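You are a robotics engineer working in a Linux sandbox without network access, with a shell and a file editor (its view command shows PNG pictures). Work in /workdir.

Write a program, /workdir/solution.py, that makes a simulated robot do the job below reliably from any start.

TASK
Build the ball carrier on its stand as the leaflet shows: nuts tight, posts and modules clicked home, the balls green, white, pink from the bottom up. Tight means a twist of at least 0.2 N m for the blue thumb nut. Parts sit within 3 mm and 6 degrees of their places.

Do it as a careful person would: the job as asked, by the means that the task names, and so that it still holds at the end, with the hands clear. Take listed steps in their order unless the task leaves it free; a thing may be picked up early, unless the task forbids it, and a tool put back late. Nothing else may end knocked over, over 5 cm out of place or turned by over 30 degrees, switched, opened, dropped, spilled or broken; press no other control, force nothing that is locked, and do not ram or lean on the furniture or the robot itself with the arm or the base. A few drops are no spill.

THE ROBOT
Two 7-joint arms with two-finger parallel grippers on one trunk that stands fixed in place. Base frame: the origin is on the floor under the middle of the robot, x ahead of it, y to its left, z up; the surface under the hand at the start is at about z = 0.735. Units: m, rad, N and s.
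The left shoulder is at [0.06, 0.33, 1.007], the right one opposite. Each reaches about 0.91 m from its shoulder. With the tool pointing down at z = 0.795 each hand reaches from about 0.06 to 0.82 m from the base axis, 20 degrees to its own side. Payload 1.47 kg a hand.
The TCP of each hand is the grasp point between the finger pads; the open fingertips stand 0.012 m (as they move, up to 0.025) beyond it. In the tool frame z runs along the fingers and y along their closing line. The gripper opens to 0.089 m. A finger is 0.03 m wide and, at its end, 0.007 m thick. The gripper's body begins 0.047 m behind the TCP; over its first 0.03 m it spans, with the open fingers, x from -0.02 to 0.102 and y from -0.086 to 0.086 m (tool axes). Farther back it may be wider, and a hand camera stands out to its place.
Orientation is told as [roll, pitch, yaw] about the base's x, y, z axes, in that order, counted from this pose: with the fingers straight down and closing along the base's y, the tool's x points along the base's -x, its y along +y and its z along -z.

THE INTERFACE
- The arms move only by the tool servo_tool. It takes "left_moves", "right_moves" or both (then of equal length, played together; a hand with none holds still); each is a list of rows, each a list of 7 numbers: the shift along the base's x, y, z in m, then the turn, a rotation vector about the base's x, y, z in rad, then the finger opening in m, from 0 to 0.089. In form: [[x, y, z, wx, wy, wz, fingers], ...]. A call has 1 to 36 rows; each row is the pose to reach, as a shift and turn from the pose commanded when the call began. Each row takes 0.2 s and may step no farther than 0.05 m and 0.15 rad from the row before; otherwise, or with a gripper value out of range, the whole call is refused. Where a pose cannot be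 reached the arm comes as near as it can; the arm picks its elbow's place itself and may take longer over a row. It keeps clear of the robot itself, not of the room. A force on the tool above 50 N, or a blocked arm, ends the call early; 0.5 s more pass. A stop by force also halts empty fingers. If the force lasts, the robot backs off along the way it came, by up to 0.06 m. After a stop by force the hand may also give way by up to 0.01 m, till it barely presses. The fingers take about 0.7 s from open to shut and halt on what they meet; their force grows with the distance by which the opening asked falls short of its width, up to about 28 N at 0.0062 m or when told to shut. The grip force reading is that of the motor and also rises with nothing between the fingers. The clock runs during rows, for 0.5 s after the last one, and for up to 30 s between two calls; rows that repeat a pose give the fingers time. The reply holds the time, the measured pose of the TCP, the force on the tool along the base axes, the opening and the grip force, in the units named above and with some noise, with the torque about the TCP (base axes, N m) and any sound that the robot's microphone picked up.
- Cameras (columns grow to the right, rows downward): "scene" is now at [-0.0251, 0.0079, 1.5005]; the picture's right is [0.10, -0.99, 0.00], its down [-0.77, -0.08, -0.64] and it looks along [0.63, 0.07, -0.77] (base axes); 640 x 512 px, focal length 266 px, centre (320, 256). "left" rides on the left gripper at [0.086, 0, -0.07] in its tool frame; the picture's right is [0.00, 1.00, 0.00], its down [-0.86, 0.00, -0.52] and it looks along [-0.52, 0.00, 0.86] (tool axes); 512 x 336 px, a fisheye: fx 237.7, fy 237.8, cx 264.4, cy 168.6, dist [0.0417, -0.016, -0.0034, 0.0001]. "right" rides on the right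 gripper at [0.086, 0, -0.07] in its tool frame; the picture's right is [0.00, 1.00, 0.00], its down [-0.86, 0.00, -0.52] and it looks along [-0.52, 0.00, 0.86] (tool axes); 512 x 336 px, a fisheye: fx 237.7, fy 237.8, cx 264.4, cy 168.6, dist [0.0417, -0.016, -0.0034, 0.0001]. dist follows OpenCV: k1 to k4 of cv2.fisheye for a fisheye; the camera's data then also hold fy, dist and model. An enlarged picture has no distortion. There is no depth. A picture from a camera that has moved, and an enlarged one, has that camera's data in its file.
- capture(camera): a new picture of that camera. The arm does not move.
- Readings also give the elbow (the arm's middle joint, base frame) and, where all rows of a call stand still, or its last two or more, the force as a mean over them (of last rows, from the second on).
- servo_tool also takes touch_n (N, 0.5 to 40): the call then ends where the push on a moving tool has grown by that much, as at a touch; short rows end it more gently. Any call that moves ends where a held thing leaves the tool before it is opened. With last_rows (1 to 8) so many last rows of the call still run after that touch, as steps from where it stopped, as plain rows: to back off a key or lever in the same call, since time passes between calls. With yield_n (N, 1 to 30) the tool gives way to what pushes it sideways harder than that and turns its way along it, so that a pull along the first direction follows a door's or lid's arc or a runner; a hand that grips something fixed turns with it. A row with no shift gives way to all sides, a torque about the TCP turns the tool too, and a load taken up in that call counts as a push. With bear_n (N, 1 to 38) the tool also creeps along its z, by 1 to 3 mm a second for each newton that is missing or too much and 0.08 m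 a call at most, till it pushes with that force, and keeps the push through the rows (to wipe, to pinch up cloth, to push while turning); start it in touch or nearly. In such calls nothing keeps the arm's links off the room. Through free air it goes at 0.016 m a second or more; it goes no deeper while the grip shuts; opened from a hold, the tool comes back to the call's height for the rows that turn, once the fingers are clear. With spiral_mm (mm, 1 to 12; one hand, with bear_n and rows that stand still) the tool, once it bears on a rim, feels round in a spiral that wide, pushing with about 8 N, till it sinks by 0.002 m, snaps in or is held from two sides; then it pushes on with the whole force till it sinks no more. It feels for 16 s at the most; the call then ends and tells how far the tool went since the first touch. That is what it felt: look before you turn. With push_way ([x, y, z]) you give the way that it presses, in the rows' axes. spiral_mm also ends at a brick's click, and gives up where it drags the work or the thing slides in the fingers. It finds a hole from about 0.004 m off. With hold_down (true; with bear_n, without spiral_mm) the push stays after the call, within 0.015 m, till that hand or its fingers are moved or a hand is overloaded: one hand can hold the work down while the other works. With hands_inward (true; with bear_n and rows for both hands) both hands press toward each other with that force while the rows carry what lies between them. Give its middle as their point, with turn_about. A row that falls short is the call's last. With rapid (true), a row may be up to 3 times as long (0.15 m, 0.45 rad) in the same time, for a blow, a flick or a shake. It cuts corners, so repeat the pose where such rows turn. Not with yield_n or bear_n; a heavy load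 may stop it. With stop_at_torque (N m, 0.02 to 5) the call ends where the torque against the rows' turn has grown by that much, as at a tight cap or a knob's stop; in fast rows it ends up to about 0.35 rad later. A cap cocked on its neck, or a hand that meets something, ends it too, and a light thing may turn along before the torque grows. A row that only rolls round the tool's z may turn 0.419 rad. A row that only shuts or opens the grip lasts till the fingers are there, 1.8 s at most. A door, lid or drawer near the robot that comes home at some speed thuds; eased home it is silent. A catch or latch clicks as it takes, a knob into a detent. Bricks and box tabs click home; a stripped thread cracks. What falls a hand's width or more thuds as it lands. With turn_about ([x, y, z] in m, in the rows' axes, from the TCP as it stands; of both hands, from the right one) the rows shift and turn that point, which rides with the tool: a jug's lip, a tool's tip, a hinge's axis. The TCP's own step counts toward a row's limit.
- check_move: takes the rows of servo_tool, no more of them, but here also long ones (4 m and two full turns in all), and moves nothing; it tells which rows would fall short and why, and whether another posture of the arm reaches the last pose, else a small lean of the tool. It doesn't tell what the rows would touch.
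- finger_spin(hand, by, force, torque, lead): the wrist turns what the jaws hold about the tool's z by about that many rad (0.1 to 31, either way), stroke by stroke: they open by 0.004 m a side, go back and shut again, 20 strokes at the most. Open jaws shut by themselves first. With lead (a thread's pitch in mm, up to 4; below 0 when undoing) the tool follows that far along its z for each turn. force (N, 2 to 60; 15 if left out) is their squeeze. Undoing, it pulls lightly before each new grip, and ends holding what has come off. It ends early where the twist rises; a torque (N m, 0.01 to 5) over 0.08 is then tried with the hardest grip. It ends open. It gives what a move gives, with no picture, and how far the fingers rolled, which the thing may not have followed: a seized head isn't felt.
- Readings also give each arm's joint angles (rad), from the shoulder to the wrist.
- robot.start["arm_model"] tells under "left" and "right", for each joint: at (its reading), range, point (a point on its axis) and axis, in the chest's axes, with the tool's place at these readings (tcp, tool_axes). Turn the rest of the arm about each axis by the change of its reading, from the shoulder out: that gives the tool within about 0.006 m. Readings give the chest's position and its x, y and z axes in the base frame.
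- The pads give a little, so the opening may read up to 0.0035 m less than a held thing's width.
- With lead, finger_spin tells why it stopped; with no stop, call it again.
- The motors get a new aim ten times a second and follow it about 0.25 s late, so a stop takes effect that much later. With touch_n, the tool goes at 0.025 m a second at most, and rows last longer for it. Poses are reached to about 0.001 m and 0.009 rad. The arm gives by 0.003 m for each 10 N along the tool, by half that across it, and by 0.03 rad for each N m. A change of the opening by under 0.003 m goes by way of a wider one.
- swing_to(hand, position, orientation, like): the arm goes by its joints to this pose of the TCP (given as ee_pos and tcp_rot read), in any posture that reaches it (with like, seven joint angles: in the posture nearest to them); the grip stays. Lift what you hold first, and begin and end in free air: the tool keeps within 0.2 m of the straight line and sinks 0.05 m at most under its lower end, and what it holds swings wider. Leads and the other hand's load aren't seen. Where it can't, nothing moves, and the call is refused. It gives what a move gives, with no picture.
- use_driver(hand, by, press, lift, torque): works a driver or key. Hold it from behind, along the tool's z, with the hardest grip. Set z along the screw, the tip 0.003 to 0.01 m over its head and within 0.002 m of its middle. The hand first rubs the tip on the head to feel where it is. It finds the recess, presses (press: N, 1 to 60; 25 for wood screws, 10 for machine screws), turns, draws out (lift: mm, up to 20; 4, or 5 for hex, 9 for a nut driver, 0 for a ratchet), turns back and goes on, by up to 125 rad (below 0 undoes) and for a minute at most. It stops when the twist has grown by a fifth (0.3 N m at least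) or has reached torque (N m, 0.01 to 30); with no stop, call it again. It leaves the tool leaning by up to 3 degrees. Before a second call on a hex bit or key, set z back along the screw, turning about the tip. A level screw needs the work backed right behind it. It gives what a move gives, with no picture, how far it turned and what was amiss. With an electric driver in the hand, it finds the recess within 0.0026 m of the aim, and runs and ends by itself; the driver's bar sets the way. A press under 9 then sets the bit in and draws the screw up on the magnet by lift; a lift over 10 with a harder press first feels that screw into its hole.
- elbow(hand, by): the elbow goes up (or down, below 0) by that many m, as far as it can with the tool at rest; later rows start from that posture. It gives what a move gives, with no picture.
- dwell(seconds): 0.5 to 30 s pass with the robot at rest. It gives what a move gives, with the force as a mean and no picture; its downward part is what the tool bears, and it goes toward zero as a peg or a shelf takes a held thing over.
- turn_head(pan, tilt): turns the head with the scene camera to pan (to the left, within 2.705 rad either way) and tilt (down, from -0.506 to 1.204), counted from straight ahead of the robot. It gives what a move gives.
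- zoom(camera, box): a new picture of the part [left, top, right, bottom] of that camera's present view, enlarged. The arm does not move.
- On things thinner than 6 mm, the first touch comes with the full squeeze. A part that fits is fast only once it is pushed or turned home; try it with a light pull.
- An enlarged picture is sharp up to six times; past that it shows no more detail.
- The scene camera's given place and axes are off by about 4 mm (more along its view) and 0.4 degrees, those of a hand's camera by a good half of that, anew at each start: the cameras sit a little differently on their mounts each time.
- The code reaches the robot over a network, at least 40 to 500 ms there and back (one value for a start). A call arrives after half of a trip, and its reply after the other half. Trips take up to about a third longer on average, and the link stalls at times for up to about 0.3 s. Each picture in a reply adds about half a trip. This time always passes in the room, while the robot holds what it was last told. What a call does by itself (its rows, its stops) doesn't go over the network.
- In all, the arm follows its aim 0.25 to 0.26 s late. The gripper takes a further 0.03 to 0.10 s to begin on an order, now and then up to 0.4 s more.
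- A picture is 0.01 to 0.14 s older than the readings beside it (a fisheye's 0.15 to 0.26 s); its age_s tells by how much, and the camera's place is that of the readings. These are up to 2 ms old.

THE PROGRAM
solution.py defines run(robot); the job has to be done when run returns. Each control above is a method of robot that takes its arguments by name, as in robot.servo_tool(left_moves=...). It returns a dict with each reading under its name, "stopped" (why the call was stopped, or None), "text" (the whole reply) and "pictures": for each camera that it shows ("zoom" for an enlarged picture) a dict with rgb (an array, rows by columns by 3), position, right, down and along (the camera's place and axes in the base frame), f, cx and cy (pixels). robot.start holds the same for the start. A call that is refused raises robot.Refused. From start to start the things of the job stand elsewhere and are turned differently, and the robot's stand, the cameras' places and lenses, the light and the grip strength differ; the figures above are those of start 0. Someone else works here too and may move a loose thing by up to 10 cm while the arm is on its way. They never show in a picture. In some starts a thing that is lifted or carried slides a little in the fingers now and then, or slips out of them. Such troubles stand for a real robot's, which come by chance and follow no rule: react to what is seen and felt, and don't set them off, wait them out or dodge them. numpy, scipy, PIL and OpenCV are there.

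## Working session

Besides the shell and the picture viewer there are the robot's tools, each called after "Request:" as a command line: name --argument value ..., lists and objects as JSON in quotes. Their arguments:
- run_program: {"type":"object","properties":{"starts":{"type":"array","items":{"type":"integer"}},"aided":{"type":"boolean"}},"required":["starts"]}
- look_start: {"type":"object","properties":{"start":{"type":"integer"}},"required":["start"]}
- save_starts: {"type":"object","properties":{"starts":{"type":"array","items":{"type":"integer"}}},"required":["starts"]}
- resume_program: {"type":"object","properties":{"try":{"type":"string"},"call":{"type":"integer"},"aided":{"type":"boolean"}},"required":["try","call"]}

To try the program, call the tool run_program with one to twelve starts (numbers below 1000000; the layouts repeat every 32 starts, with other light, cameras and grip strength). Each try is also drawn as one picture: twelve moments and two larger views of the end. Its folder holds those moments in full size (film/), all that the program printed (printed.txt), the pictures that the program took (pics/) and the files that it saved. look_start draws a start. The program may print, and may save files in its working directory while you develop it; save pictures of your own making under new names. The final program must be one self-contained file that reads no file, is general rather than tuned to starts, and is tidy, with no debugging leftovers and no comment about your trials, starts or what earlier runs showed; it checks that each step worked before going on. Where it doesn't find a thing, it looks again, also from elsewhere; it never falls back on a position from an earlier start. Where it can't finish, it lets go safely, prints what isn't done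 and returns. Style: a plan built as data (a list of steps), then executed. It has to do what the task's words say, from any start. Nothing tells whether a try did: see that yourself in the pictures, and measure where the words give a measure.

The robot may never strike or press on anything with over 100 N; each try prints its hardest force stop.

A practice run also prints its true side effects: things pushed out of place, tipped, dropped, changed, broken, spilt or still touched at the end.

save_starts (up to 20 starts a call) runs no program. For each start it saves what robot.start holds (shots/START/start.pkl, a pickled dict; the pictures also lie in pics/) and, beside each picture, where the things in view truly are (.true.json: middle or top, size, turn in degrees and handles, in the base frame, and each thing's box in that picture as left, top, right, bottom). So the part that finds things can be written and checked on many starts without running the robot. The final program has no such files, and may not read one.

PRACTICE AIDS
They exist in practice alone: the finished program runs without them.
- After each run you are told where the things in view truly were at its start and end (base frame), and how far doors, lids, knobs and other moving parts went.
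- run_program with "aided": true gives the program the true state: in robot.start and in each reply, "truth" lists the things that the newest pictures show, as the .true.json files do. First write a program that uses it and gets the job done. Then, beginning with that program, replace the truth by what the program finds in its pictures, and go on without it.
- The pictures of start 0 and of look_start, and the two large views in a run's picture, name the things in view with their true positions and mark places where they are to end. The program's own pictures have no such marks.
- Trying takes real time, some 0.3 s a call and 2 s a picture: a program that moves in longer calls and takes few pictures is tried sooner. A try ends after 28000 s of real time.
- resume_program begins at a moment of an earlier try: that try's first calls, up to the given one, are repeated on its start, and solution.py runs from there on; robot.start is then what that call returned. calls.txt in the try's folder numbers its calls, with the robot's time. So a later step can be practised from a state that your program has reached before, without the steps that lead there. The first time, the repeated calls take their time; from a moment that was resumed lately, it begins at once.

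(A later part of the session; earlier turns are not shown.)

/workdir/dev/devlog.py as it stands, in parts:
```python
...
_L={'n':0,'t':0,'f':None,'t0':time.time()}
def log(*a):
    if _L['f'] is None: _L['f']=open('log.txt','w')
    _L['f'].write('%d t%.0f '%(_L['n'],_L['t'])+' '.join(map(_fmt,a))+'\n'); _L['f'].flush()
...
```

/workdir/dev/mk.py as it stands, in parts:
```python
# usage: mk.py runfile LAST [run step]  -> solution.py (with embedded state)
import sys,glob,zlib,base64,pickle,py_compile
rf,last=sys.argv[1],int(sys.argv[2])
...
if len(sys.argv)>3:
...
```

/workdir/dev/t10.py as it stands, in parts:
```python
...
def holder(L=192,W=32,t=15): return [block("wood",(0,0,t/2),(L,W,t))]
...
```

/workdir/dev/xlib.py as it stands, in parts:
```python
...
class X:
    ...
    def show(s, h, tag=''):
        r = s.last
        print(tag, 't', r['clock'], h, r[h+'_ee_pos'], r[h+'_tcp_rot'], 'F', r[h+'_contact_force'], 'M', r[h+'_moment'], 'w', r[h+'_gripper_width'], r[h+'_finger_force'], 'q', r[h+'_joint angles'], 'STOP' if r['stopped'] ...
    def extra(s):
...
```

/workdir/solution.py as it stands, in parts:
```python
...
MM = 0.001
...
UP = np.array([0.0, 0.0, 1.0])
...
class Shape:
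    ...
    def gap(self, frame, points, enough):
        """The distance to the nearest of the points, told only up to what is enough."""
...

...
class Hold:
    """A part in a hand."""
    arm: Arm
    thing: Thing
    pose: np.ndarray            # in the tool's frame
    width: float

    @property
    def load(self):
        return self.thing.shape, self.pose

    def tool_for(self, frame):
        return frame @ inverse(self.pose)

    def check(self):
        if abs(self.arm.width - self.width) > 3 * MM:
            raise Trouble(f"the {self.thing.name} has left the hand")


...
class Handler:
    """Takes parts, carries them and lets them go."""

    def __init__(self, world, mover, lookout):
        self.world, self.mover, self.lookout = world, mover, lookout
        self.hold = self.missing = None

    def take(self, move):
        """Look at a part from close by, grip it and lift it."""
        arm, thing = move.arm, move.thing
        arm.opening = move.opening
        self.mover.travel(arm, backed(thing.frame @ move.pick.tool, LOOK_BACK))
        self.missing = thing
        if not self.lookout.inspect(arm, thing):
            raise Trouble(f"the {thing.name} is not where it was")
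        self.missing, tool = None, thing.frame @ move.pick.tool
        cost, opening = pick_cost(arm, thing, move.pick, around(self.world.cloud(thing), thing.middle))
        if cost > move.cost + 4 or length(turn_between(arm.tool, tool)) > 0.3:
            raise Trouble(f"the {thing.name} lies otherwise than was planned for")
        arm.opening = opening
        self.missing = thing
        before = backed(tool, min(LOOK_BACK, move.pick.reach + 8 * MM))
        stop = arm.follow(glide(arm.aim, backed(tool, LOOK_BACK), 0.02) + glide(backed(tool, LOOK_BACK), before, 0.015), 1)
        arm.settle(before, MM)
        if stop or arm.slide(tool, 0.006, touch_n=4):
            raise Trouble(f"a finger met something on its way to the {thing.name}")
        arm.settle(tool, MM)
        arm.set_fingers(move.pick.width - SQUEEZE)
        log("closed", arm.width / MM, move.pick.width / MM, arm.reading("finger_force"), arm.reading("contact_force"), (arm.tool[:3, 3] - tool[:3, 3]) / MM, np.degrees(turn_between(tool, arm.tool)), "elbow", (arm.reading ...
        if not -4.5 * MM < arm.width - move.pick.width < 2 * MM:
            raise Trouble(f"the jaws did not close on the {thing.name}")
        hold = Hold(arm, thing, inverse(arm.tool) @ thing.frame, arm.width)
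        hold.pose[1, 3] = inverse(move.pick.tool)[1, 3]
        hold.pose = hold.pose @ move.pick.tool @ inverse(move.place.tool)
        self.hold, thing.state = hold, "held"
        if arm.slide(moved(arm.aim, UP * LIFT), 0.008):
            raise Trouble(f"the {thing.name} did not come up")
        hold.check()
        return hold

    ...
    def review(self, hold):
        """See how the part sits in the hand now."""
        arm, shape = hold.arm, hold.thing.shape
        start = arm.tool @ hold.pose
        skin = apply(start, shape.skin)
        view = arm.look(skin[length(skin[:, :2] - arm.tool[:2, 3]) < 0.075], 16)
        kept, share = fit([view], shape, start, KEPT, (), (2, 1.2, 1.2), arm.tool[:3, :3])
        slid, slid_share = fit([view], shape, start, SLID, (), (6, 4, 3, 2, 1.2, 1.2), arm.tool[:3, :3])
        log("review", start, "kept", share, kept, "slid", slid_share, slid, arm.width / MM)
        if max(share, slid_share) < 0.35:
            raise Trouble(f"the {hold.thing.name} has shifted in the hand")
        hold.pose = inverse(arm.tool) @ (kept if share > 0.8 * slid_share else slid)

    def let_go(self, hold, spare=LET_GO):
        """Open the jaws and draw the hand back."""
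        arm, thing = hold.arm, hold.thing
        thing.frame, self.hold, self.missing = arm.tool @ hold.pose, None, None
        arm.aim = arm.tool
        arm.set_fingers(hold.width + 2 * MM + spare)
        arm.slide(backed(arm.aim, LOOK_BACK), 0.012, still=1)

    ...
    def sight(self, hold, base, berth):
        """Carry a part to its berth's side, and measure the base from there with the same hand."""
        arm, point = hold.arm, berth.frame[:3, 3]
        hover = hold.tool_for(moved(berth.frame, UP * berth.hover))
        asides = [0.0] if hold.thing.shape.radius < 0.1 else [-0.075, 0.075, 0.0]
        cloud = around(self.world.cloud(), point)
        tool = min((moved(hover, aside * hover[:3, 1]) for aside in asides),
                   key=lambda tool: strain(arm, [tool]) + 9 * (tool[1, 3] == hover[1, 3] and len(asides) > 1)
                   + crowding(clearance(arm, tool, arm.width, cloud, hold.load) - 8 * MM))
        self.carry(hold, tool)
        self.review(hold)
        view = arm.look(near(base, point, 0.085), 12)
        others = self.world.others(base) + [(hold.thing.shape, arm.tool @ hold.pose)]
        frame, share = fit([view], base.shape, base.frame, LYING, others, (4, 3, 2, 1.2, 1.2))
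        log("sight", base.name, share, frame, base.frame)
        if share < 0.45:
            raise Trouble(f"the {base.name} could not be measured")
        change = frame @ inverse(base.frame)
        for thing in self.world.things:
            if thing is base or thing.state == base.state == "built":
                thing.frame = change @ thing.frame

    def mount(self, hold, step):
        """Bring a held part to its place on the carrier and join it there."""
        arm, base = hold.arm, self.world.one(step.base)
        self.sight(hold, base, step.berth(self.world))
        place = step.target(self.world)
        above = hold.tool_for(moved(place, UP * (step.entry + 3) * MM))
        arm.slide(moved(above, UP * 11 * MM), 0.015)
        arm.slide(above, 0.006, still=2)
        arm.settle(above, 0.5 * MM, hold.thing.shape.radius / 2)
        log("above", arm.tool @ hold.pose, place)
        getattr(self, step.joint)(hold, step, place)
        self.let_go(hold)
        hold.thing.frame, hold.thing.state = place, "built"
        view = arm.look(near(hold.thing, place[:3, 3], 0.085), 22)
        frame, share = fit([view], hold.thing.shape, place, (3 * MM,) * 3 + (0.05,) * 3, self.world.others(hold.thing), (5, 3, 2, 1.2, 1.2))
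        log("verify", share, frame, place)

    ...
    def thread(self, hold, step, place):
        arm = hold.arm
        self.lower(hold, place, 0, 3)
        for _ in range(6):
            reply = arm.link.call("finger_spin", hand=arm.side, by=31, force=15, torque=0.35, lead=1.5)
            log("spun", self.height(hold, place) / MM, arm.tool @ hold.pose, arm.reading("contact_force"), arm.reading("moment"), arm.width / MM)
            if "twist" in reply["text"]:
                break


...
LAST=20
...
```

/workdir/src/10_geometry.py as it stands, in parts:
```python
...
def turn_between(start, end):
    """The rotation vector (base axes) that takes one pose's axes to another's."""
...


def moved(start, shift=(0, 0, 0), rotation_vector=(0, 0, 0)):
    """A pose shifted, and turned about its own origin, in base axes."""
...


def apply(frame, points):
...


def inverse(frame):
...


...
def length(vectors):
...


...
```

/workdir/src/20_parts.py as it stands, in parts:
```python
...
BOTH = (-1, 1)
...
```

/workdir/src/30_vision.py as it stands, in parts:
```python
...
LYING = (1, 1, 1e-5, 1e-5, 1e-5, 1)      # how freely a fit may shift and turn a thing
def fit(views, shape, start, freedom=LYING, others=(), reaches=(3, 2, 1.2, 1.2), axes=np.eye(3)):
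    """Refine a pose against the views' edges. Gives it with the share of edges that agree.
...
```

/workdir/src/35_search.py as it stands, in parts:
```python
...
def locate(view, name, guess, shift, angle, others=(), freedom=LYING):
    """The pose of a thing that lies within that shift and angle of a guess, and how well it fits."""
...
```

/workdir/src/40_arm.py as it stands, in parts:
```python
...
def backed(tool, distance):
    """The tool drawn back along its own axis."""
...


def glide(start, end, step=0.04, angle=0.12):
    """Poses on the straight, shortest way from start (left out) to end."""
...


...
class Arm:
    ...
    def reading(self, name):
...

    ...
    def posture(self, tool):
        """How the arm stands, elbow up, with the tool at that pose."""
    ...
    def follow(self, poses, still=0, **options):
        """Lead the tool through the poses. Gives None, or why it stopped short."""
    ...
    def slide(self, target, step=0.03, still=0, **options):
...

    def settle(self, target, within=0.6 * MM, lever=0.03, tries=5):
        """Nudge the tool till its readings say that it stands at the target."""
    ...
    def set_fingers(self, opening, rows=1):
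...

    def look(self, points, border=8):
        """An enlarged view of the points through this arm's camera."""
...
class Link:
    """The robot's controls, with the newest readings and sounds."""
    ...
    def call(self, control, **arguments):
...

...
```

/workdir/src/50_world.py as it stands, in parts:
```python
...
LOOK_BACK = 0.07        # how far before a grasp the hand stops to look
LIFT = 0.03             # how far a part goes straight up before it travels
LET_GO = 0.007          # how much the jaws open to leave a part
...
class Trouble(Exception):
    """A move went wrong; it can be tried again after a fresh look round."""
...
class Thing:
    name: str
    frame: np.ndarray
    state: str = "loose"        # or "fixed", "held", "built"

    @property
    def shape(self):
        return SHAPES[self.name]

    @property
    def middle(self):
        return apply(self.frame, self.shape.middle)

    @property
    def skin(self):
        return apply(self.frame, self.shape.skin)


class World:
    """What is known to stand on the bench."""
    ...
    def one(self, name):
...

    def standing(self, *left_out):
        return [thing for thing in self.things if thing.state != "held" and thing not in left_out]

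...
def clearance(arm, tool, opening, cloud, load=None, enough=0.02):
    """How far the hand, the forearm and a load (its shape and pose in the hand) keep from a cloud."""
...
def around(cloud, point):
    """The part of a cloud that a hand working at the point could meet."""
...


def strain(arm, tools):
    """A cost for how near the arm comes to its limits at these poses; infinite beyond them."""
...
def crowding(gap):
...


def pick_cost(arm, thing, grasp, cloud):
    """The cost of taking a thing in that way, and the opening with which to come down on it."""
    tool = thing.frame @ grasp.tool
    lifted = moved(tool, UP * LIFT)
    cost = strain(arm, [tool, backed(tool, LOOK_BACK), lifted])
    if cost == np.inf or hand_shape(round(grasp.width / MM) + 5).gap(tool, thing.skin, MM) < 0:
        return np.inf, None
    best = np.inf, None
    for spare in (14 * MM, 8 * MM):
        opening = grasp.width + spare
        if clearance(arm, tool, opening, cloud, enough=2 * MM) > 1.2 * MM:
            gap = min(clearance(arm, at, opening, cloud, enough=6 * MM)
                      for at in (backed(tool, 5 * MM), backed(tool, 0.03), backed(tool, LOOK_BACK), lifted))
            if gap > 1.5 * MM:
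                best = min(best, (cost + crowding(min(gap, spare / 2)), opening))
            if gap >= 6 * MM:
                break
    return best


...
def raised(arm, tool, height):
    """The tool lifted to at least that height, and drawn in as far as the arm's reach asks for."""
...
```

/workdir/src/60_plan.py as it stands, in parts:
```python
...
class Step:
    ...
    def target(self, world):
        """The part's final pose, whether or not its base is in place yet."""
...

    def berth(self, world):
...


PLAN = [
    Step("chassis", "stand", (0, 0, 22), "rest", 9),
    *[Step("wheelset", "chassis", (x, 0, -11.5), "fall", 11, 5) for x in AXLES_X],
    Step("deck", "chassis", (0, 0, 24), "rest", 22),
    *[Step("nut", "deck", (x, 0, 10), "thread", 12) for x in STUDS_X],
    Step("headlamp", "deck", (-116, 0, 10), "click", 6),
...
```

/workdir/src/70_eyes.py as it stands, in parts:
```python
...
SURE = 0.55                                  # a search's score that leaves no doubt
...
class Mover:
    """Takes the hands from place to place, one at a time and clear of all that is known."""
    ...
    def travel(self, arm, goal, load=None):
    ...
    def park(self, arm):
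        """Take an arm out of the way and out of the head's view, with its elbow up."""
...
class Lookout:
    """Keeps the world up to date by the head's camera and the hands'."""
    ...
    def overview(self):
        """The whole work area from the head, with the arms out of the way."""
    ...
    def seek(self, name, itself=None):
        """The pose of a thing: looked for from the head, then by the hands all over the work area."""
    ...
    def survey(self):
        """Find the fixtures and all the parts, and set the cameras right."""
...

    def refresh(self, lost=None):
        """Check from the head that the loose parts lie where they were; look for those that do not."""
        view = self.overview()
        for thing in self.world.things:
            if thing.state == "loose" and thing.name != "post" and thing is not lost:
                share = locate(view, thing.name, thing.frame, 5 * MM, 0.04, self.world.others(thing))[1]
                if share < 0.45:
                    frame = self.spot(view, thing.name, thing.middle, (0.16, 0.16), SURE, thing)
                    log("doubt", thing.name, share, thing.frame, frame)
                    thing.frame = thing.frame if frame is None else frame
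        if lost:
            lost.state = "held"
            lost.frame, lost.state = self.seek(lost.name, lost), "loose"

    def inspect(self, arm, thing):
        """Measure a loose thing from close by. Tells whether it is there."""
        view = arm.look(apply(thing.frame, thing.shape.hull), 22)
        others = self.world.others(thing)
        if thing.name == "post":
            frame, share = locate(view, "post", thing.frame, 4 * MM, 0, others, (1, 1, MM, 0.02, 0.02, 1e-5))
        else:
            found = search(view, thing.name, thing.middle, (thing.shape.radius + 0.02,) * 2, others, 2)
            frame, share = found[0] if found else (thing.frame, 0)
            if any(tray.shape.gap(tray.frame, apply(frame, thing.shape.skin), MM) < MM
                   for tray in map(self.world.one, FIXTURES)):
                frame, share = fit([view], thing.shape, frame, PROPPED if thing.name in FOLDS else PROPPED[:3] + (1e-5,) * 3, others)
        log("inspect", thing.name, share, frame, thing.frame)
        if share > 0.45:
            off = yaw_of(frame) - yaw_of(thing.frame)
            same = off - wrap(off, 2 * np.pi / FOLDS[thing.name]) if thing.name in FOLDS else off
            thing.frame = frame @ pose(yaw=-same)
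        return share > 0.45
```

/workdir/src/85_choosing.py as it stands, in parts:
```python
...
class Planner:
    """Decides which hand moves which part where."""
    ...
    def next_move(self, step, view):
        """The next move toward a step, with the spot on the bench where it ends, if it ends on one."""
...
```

View /tmp/m.png

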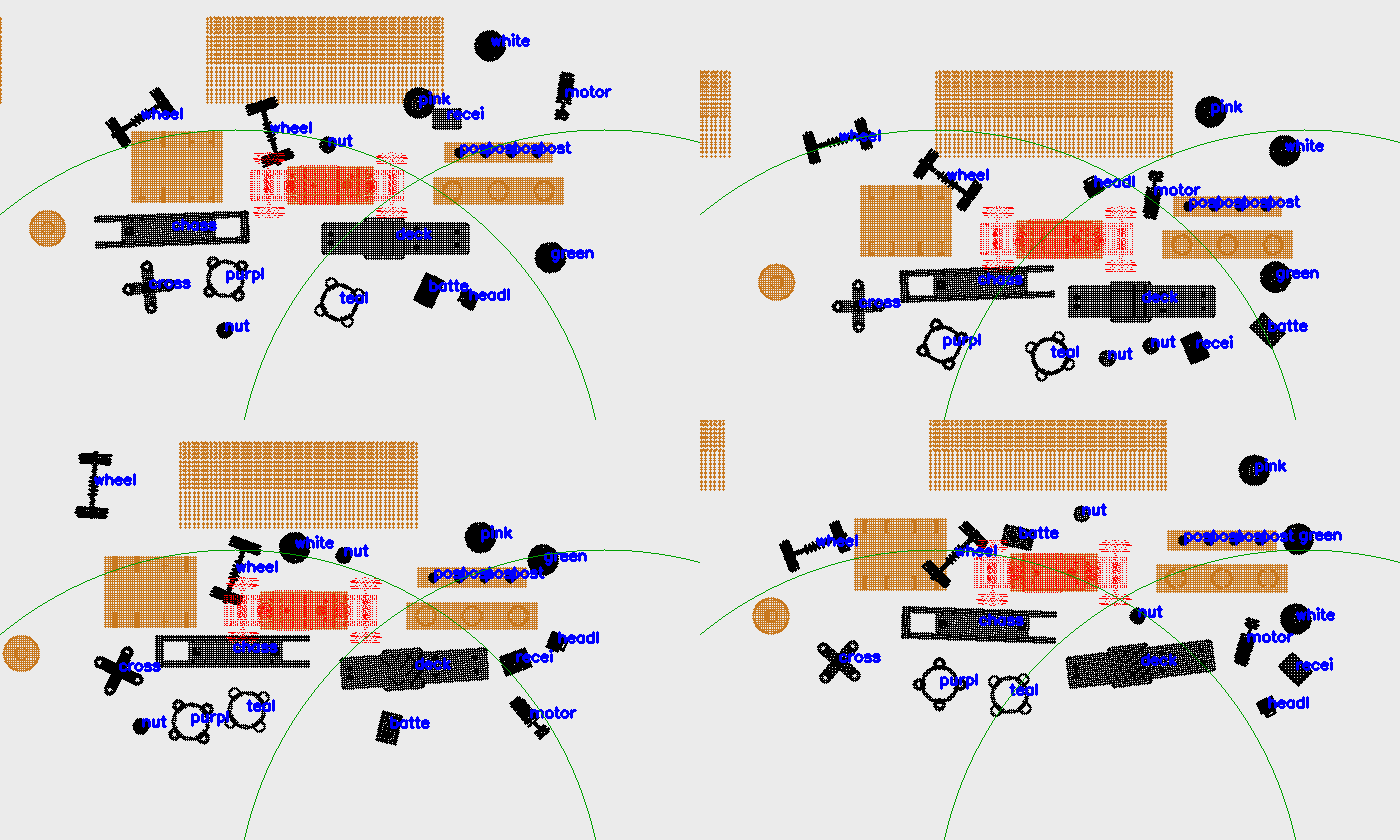

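```bash
cd /workdir && cat > src/80_handling.py <<'EOF'
# ---------------------------------------------------------------- handling

SQUEEZE = 0.008                                          # how far short of a part's width the jaws aim
KEPT = (MM, 0.5 * MM, 0.1 * MM, 0.003, 0.003, 0.01)      # how far off a held part may be, tool axes
SLID = (3 * MM, 0.5 * MM, 3 * MM, 0.02, 0.1, 0.02)       # the same for one that has slid
SEATED = 3 * MM                                          # a part that stops no higher is down


@dataclass
class Hold:
    """A part in a hand."""
    arm: Arm
    thing: Thing
    pose: np.ndarray        # in the tool's frame
    width: float
    origin: np.ndarray      # where it was taken from

    @property
    def load(self):
        return self.thing.shape, self.pose

    @property
    def frame(self):
        return self.arm.tool @ self.pose

    @property
    def gripped(self):
        return abs(self.arm.width - self.width) < 3 * MM

    def tool_for(self, frame):
        return frame @ inverse(self.pose)

    def height(self, place):
        """How far the part stands above a place."""
        return (apply(self.frame, self.thing.shape.middle) - apply(place, self.thing.shape.middle))[2]

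    def check(self):
        if not self.gripped:
            raise Trouble(f"the {self.thing.name} has left the hand")


def near(points, point, radius):
    return points[length(points[:, :2] - point[:2]) < radius]


class Handler:
    """Takes parts, carries them and lets them go."""

    def __init__(self, world, mover, lookout):
        self.world, self.mover, self.lookout = world, mover, lookout
        self.hold = None

    def take(self, move):
        """Look at a part from close by, grip it and lift it."""
        arm, thing = move.arm, move.thing
        arm.opening = move.opening
        self.mover.travel(arm, backed(thing.frame @ move.pick.tool, LOOK_BACK))
        if not self.lookout.inspect(arm, thing):
            thing.state = "lost"
            raise Trouble(f"the {thing.name} is not where it was")
        tool = thing.frame @ move.pick.tool
        cost, opening = pick_cost(arm, thing, move.pick, around(self.world.cloud(thing), thing.middle))
        if cost > move.cost + 4 or length(turn_between(arm.tool, tool)) > 0.3:
            raise Trouble(f"the {thing.name} lies otherwise than was planned for")
        arm.opening = opening
        start, before = backed(tool, LOOK_BACK), backed(tool, min(LOOK_BACK, move.pick.reach + 8 * MM))
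        stop = arm.follow(glide(arm.aim, start, 0.02) + glide(start, before, 0.015), still=1)
        arm.settle(before, MM)
        if stop or arm.slide(tool, 0.006, touch_n=4):
            raise Trouble(f"a finger met something on its way to the {thing.name}")
        arm.settle(tool, MM)
        arm.set_fingers(move.pick.width - SQUEEZE)
        log("closed", arm.width / MM, move.pick.width / MM, arm.reading("finger_force"), arm.reading("contact_force"), (arm.tool[:3, 3] - tool[:3, 3]) / MM, np.degrees(turn_between(tool, arm.tool)), "elbow", (arm.reading("elbow") - arm.posture(arm.tool).elbow) / MM)
        if not -4.5 * MM < arm.width - move.pick.width < 2 * MM:
            raise Trouble(f"the jaws did not close on the {thing.name}")
        in_hand, symmetry = inverse(arm.tool) @ thing.frame, move.pick.tool @ inverse(move.place.tool)
        in_hand[1, 3] = inverse(move.pick.tool)[1, 3]
        self.hold = Hold(arm, thing, in_hand @ symmetry, arm.width, thing.frame @ symmetry)
        thing.state = "held"
        if arm.slide(moved(arm.aim, UP * LIFT), 0.008):
            raise Trouble(f"the {thing.name} did not come up")
        self.hold.check()
        return self.hold

    def carry(self, hold, tool):
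        """Take a part somewhere, and see there how it sits in the hand."""
        arm, shape = hold.arm, hold.thing.shape
        self.mover.travel(arm, tool, hold.load)
        hold.check()
        view = arm.look(near(apply(hold.frame, shape.skin), arm.tool[:3, 3], 0.075), 16)
        kept, share = fit([view], shape, hold.frame, KEPT, (), (2, 1.2, 1.2), arm.tool[:3, :3])
        slid, slid_share = fit([view], shape, hold.frame, SLID, (), (6, 4, 3, 2, 1.2, 1.2), arm.tool[:3, :3])
        log("review", hold.frame, "kept", share, kept, "slid", slid_share, slid, arm.width / MM, "elbow", (arm.reading("elbow") - arm.posture(arm.tool).elbow) / MM)
        if max(share, slid_share) < 0.3:
            raise Trouble(f"the {hold.thing.name} has shifted in the hand")
        hold.pose = inverse(arm.tool) @ (kept if share > 0.7 * slid_share else slid)

    def let_go(self, hold, frame, state):
        """Open the jaws and draw the hand back."""
        arm = hold.arm
        hold.thing.frame, hold.thing.state, self.hold = frame, state, None
        arm.aim = arm.tool
        arm.set_fingers(hold.width + MM + LET_GO)
        arm.slide(backed(arm.aim, LOOK_BACK), 0.012, still=1)

    def put_down(self, hold, frame):
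        """Set a part down on the bench or in its holder."""
        arm = hold.arm
        self.carry(hold, hold.tool_for(moved(frame, UP * LIFT)))
        above = hold.tool_for(moved(frame, UP * 12 * MM))
        arm.slide(above, 0.012)
        arm.settle(above, MM)
        self.lower(hold, frame, -3 * MM, 2)
        if hold.thing.name == "post" and hold.height(frame) > SEATED:
            self.press(hold, frame, 8, spiral_mm=4)
        self.let_go(hold, frame, "loose")

    def sight(self, hold, base, berth):
        """Carry a part to its berth's side, and measure the base from there with the same hand."""
        arm, point = hold.arm, berth.frame[:3, 3]
        tool = hold.tool_for(moved(berth.frame, UP * berth.hover))
        if hold.thing.shape.radius > 0.1:
            cloud = around(self.world.cloud(), point)
            tool = min((moved(tool, side * 0.075 * tool[:3, 1] + UP * rise) for side in BOTH for rise in (0, 0.03)),
                       key=lambda at: strain(arm, [at]) + crowding(clearance(arm, at, arm.width, cloud, hold.load) - 0.012))
        self.carry(hold, tool)
        view = arm.look(near(base.skin, point, 0.085), 12)
        others = self.world.others(base) + [(hold.thing.shape, hold.frame)]
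        frame, share = fit([view], base.shape, base.frame, LYING, others, (4, 3, 2, 1.2, 1.2))
        log("sight", base.name, share, frame, base.frame)
        if share < 0.4:
            raise Trouble(f"the {base.name} could not be measured")
        change = frame @ inverse(base.frame)
        for thing in self.world.things:
            if thing is base or thing.state == base.state == "built":
                thing.frame = change @ thing.frame

    def mount(self, hold, step):
        """Bring a held part to its place on the carrier and join it there."""
        arm, base = hold.arm, self.world.one(step.base)
        for _ in range(3):
            self.sight(hold, base, step.berth(self.world))
            place = step.target(self.world)
            above = hold.tool_for(moved(place, UP * (step.entry + 3) * MM))
            hover = moved(above, UP * 11 * MM)
            level = moved(hover, UP * max(0, arm.aim[2, 3] - hover[2, 3]))
            arm.follow(glide(arm.aim, level, 0.015) + glide(level, above, 0.006), still=2)
            arm.settle(above, 0.5 * MM, hold.thing.shape.radius / 2)
            log("above", hold.frame, place)
            if getattr(self, step.joint)(hold, step, place):
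                break
            self.lift_off(hold, hover[2, 3])
        else:
            raise Trouble(f"the {step.part} did not go home")
        self.let_go(hold, place, "built")
        view = arm.look(near(hold.thing.skin, place[:3, 3], 0.085), 22)
        frame, share = fit([view], hold.thing.shape, place, (3 * MM,) * 3 + (0.05,) * 3, self.world.others(hold.thing), (5, 3, 2, 1.2, 1.2))
        log("verify", share, frame, place)

    def lift_off(self, hold, height):
        """Draw a part straight up till the TCP is at that height."""
        hold.arm.aim = hold.arm.tool
        hold.arm.slide(moved(hold.arm.aim, UP * max(0, height - hold.arm.aim[2, 3])), 0.005)

    def lower(self, hold, place, height, touch):
        """Go down till the part is at that height above a place, or touches. Tells whether it touched."""
        arm = hold.arm
        stop = arm.slide(moved(arm.aim, UP * (height - hold.height(place))), 0.003, touch_n=touch)
        log("lowered", hold.height(place) / MM, hold.frame, arm.reading("contact_force"), arm.reading("moment"))
        hold.check()
        return bool(stop)

    def press(self, hold, place, force, rows=6, **options):
        arm = hold.arm
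        arm.follow([arm.aim] * rows, bear_n=force, push_way=[0, 0, -1], **options)
        log("pressed", hold.height(place) / MM, hold.frame, arm.reading("contact_force"), arm.reading("moment"))
        hold.check()

    def rest(self, hold, step, place):
        self.lower(hold, place, -3 * MM, 3)
        if hold.height(place) > SEATED:
            self.press(hold, place, 10, spiral_mm=3)
        return hold.height(place) < SEATED

    def fall(self, hold, step, place):
        for _ in range(3):
            if not self.lower(hold, place, step.release * MM, 3) or hold.height(place) < step.release * MM + SEATED:
                return True
            self.press(hold, place, 8, spiral_mm=3)
        return False

    def click(self, hold, step, place):
        self.lower(hold, place, -3 * MM, 3)
        self.press(hold, place, 20, spiral_mm=3)
        if "click" not in hold.arm.link.readings["text"] and hold.height(place) < 4 * MM:
            self.press(hold, place, 30, 10)
        return hold.height(place) < SEATED

    def thread(self, hold, step, place):
        arm = hold.arm
        self.lower(hold, place, 0, 3)
        for _ in range(6):
            reply = arm.link.call("finger_spin", hand=arm.side, by=31, force=15, torque=0.35, lead=1.5)
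            log("spun", hold.height(place) / MM, hold.frame, arm.reading("contact_force"), arm.reading("moment"), arm.width / MM)
            if "twist" in reply["text"]:
                return True
        raise Trouble("the nut did not come tight")

    def recover(self):
        """After a trouble: put back what is held, and get the hands clear."""
        hold = self.hold
        if hold and hold.gripped:
            self.lift_off(hold, hold.arm.tool[2, 3] + LIFT)
            self.put_down(hold, hold.origin)
        elif hold:
            hold.thing.frame, hold.thing.state, self.hold = hold.frame, "lost", None
        for arm in self.mover.arms:
            if not arm.parked:
                arm.aim = arm.tool
                arm.set_fingers(max(arm.opening, arm.width + LET_GO))
                arm.slide(raised(arm, backed(arm.aim, 0.04), 0), 0.012)
EOF
cat > src/90_build.py <<'EOF'
# ---------------------------------------------------------------- building

MOVES = 14      # the most that one step may take, with all clearing and trying again


class Builder:
    """Works through the plan."""

    def __init__(self, robot):
        self.link, self.world = Link(robot), World()
        self.mover = Mover(self.link, self.world)
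        self.lookout = Lookout(self.link, self.world, self.mover)
        self.planner = Planner(self.world, self.mover.arms)
        self.handler = Handler(self.world, self.mover, self.lookout)

    def carry_out(self, step):
        troubles = 0
        for _ in range(MOVES):
            try:
                self.lookout.refresh()
                move, spot = self.planner.next_move(step, self.lookout.view)
                log("MOVE", move.thing.name, move.arm.side, move.pick.lean, move.cost, move.thing.frame, "to", spot)
                hold = self.handler.take(move)
                if spot is None:
                    return self.handler.mount(hold, step)
                self.handler.put_down(hold, spot)
            except Trouble as trouble:
                log("TROUBLE", trouble)
                troubles += 1
                if troubles > 3:
                    raise
                self.handler.recover()
        raise Trouble(f"the {step.part} took too many moves")
EOF
python - <<'EOF'
p='/workdir/src/70_eyes.py'; s=open(p).read()
a=s.index('    def refresh('); b=s.index('    def inspect(')
s=s[:a]+'''    def refresh(self):
        """Check from the head that the loose parts lie where they were; look for those that do not."""
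        view = self.overview()
        for thing in self.world.things:
            if thing.state == "loose" and thing.name != "post":
                share = locate(view, thing.name, thing.frame, 5 * MM, 0.04, self.world.others(thing))[1]
                if share < 0.45:
                    frame = self.spot(view, thing.name, thing.middle, (0.16, 0.16), SURE, thing)
                    log("doubt", thing.name, share, thing.frame, frame)
                    thing.frame = thing.frame if frame is None else frame
        for thing in self.world.things:
            if thing.state == "lost":
                thing.frame, thing.state = self.seek(thing.name, thing), "loose"
                log("found", thing.name, thing.frame)

'''+s[b:]
open(p,'w').write(s)
p='/workdir/src/50_world.py'; s=open(p).read()
s=s.replace('''# or "fixed", "held", "built"''','''# or "fixed", "held", "lost", "built"''')
s=s.replace('''if thing.state != "held" and thing not in left_out]''','''if thing.state not in ("held", "lost") and thing not in left_out]''')
s=s.replace('''    best = np.inf, None
    for spare in (14 * MM, 8 * MM):''','''    if any(thing.shape.gap(moved(thing.frame, UP * rise), cloud, MM) < 0 for rise in (0.015, LIFT)):
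        return np.inf, None
    best = np.inf, None
    for spare in (14 * MM, 8 * MM):''')
open(p,'w').write(s)
EOF
cat > dev/r1.py <<'EOF'
def run(robot):
    b=Builder(robot); i=-1
    try:
        b.lookout.survey()
        for i in range(LAST):
            log('=== STEP',i,PLAN[i].part,'real',round(time.time()-_L['t0']))
            pickle.dump([(t.name,t.frame,t.state) for t in b.world.things],open('world%02d.pkl'%i,'wb'))
            b.carry_out(PLAN[i])
        for a in b.mover.arms: b.mover.park(a)
        print('all done')
    except Trouble as e: print('stopped at',i,e)
    except Exception:
        import traceback; print('CRASH at',i,traceback.format_exc()[-900:])
    print('calls',_L['n'],'real',round(time.time()-_L['t0']))
EOF
python dev/mk.py dev/r1.py 20
```

```text
(no output)
```

Request:
run_program --starts '[5,11,7,17]'

```text
start 5: the program ran to its end; ended at 113 s after 31 calls; force stops 0; side effects: none; picture: runs/013_start5/film.png
truly, at the start (base frame, m): cart chassis middle [0.435, 0.171, 0.758], turned -89.0 degrees; wheelset middle [0.583, 0.337, 0.765], turned -90.0 degrees; wheelset middle [0.614, 0.116, 0.763], turned -6.0 degrees; cart deck middle [0.428, -0.15, 0.743], turned -92.0 degrees; teal rack frame middle [0.349, 0.078, 0.74], turned 93.0 degrees; purple rack frame middle [0.325, 0.189, 0.74], turned 58.0 degrees; green cargo ball middle [0.547, -0.452, 0.761], turned -167.0 degrees; white cargo ball middle [0.315, -0.344, 0.761], turned -27.0 degrees; pink cargo ball middle [0.557, -0.088, 0.761], turned -71.0 degrees; rack cross middle [0.457, 0.413, 0.747], turned 178.0 degrees; blue thumb nut middle [0.288, -0.215, 0.742], turned 128.0 degrees; blue thumb nut middle [0.585, -0.015, 0.742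], turned -120.0 degrees; drive motor middle [0.418, -0.37, 0.752], turned 71.0 degrees; battery block middle [0.309, -0.005, 0.75], turned 11.0 degrees; receiver block middle [0.383, -0.433, 0.746], turned 92.0 degrees; headlamp middle [0.728, -0.265, 0.75], turned 69.0 degrees
truly, at the end (base frame, m): cart chassis middle [0.435, 0.171, 0.758], turned -89.0 degrees; wheelset middle [0.583, 0.337, 0.765], turned -90.0 degrees; wheelset middle [0.614, 0.116, 0.763], turned -6.0 degrees; cart deck middle [0.428, -0.15, 0.743], turned -92.0 degrees; teal rack frame middle [0.349, 0.078, 0.74], turned 93.0 degrees; purple rack frame middle [0.325, 0.189, 0.74], turned 58.0 degrees; green cargo ball middle [0.547, -0.452, 0.761], turned -167.0 degrees; white cargo ball middle [0.315, -0.344, 0.761], turned -27.0 degrees; pink cargo ball middle [0.557, -0.088, 0.761], turned -71.0 degrees; rack cross middle [0.457, 0.413, 0.747], turned 178.0 degrees; blue thumb nut middle [0.288, -0.215, 0.742], turned 128.0 degrees; blue thumb nut middle [0.585, -0.015, 0.742], turned -120.0 degrees; drive motor middle [0.418, -0.37, 0.752], turned 71.0 degrees; battery block middle [0.309, -0.005, 0.75], turned 11.0 degrees; receiver block middle [0.383, -0.433, 0.746], turned 92.0 degrees; headlamp middle [0.728, -0.265, 0.75], turned 69.0 degrees
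stopped at -1 out of reach
calls 31 real 123

start 11: the program ran to its end; ended at 1847 s after 703 calls; force stops 0; side effects: none; picture: runs/013_start11/film.png
truly, at the start (base frame, m): cart chassis middle [0.521, 0.218, 0.758], turned -93.0 degrees; wheelset middle [0.715, 0.274, 0.765], turned 109.0 degrees; wheelset middle [0.536, 0.442, 0.763], turned -167.0 degrees; cart deck middle [0.513, -0.066, 0.743], turned -90.0 degrees; teal rack frame middle [0.418, 0.104, 0.74], turned -108.0 degrees; purple rack frame middle [0.419, 0.277, 0.74], turned -114.0 degrees; green cargo ball middle [0.624, -0.384, 0.761], turned 39.0 degrees; white cargo ball middle [0.74, -0.267, 0.761], turned 142.0 degrees; pink cargo ball middle [0.507, -0.361, 0.761], turned -163.0 degrees; rack cross middle [0.423, 0.445, 0.747], turned 36.0 degrees; blue thumb nut middle [0.404, -0.205, 0.742], turned 14.0 degrees; blue thumb nut middle [0.683, 0.21, 0.742], turned -130.0 degrees; drive motor middle [0.513, -0.248, 0.752], turned 103.0 degrees; battery block middle [0.612, 0.205, 0.75], turned -134.0 degrees; receiver block middle [0.7, -0.084, 0.746], turned -56.0 degrees; headlamp middle [0.413, -0.031, 0.75], turned -56.0 degrees
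truly, at the end (base frame, m): cart chassis middle [0.623, 0.066, 0.78], turned -89.0 degrees; wheelset middle [0.624, -0.05, 0.773], turned 91.0 degrees; wheelset middle [0.622, 0.17, 0.773], turned -89.0 degrees; cart deck middle [0.623, 0.06, 0.789], turned -90.0 degrees; teal rack frame middle [0.622, 0.08, 0.866], turned 91.0 degrees; purple rack frame middle [0.623, 0.079, 0.948], turned 90.0 degrees; green cargo ball middle [0.749, 0.152, 0.772], turned -102.0 degrees; white cargo ball middle [0.618, 0.08, 0.817], turned -24.0 degrees; pink cargo ball middle [0.623, 0.08, 0.869], turned -43.0 degrees; rack cross middle [0.622, 0.08, 0.965], turned 0.0 degrees; blue thumb nut middle [0.624, -0.01, 0.798], turned -96.0 degrees; blue thumb nut middle [0.622, 0.13, 0.798], turned 76.0 degrees; drive motor middle [0.637, -0.05, 0.808], turned -90.0 degrees; battery block middle [0.623, 0.022, 0.806], turned 91.0 degrees; receiver block middle [0.623, 0.022, 0.827], turned -89.0 degrees; headlamp middle [0.622, 0.18, 0.806], turned -89.0 degrees
all done
calls 703 real 1799

start 7: the program ran to its end; ended at 611 s after 231 calls; force stops 0; side effects: none; picture: runs/013_start7/film.png
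truly, at the start (base frame, m): cart chassis middle [0.425, 0.183, 0.758], turned -92.0 degrees; wheelset middle [0.631, 0.383, 0.765], turned -96.0 degrees; wheelset middle [0.558, 0.291, 0.767], turned -90.0 degrees; cart deck middle [0.395, -0.135, 0.743], turned -90.0 degrees; teal rack frame middle [0.307, 0.092, 0.74], turned 120.0 degrees; purple rack frame middle [0.317, 0.355, 0.74], turned 175.0 degrees; green cargo ball middle [0.498, -0.273, 0.769], turned 3.0 degrees; white cargo ball middle [0.595, 0.165, 0.761], turned -141.0 degrees; pink cargo ball middle [0.409, -0.383, 0.761], turned 160.0 degrees; rack cross middle [0.425, 0.414, 0.747], turned 44.0 degrees; blue thumb nut middle [0.327, 0.184, 0.742], turned 60.0 degrees; blue thumb nut middle [0.352, 0.277, 0.742], turned -8.0 degrees; drive motor middle [0.66, -0.245, 0.752], turned 28.0 degrees; battery block middle [0.58, -0.071, 0.75], turned 63.0 degrees; receiver block middle [0.307, -0.202, 0.746], turned -174.0 degrees; headlamp middle [0.387, -0.308, 0.75], turned 19.0 degrees
truly, at the end (base frame, m): cart chassis middle [0.523, 0.066, 0.78], turned -90.0 degrees; wheelset middle [0.524, -0.05, 0.773], turned -90.0 degrees; wheelset middle [0.523, 0.17, 0.773], turned -90.0 degrees; cart deck middle [0.523, 0.061, 0.789], turned -90.0 degrees; teal rack frame middle [0.307, 0.092, 0.74], turned 120.0 degrees; purple rack frame middle [0.317, 0.355, 0.74], turned 175.0 degrees; green cargo ball middle [0.498, -0.273, 0.769], turned 3.0 degrees; white cargo ball middle [0.261, -0.31, 0.761], turned -170.0 degrees; pink cargo ball middle [0.409, -0.383, 0.761], turned 160.0 degrees; rack cross middle [0.425, 0.414, 0.747], turned 44.0 degrees; blue thumb nut middle [0.327, 0.184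, 0.742], turned 60.0 degrees; blue thumb nut middle [0.523, 0.13, 0.803], turned -149.0 degrees; drive motor middle [0.66, -0.245, 0.752], turned 28.0 degrees; battery block middle [0.304, -0.03, 0.75], turned 0.0 degrees; receiver block middle [0.307, -0.202, 0.746], turned -174.0 degrees; headlamp middle [0.387, -0.308, 0.75], turned 19.0 degrees
stopped at 4 the nut is nowhere to be seen
calls 231 real 554

start 17: the program ran to its end; ended at 72 s after 22 calls; force stops 0; side effects: none; picture: runs/013_start17/film.png
truly, at the start (base frame, m): cart chassis middle [0.498, 0.341, 0.758], turned 94.0 degrees; wheelset middle [0.713, 0.553, 0.763], turned -36.0 degrees; wheelset middle [0.631, 0.242, 0.763], turned -104.0 degrees; cart deck middle [0.469, -0.047, 0.743], turned -89.0 degrees; teal rack frame middle [0.345, 0.145, 0.74], turned 27.0 degrees; purple rack frame middle [0.362, 0.38, 0.74], turned -158.0 degrees; green cargo ball middle [0.693, -0.287, 0.761], turned -27.0 degrees; white cargo ball middle [0.655, 0.018, 0.761], turned -166.0 degrees; pink cargo ball middle [0.441, 0.14, 0.761], turned -82.0 degrees; rack cross middle [0.39, 0.488, 0.747], turned 106.0 degrees; blue thumb nut middle [0.334, -0.14, 0.742], turned 167.0 degrees; blue thumb nut middle [0.345, 0.242, 0.742], turned -15.0 degrees; drive motor middle [0.399, -0.252, 0.752], turned 169.0 degrees; battery block middle [0.382, -0.067, 0.75], turned 72.0 degrees; receiver block middle [0.322, -0.226, 0.746], turned -11.0 degrees; headlamp middle [0.49, -0.25, 0.75], turned 74.0 degrees
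truly, at the end (base frame, m): cart chassis middle [0.498, 0.341, 0.758], turned 94.0 degrees; wheelset middle [0.713, 0.553, 0.763], turned -36.0 degrees; wheelset middle [0.631, 0.242, 0.763], turned -104.0 degrees; cart deck middle [0.469, -0.047, 0.743], turned -89.0 degrees; teal rack frame middle [0.345, 0.145, 0.74], turned 27.0 degrees; purple rack frame middle [0.362, 0.38, 0.74], turned -158.0 degrees; green cargo ball middle [0.693, -0.287, 0.761], turned -27.0 degrees; white cargo ball middle [0.655, 0.018, 0.761], turned -166.0 degrees; pink cargo ball middle [0.441, 0.14, 0.761], turned -82.0 degrees; rack cross middle [0.39, 0.488, 0.747], turned 106.0 degrees; blue thumb nut middle [0.334, -0.14, 0.742], turned 167.0 degrees; blue thumb nut middle [0.345, 0.242, 0.742], turned -15.0 degrees; drive motor middle [0.399, -0.252, 0.752], turned 169.0 degrees; battery block middle [0.382, -0.067, 0.75], turned 72.0 degrees; receiver block middle [0.322, -0.226, 0.746], turned -11.0 degrees; headlamp middle [0.49, -0.25, 0.75], turned 74.0 degrees
stopped at -1 the ball tray is nowhere to be seen
calls 22 real 65
```

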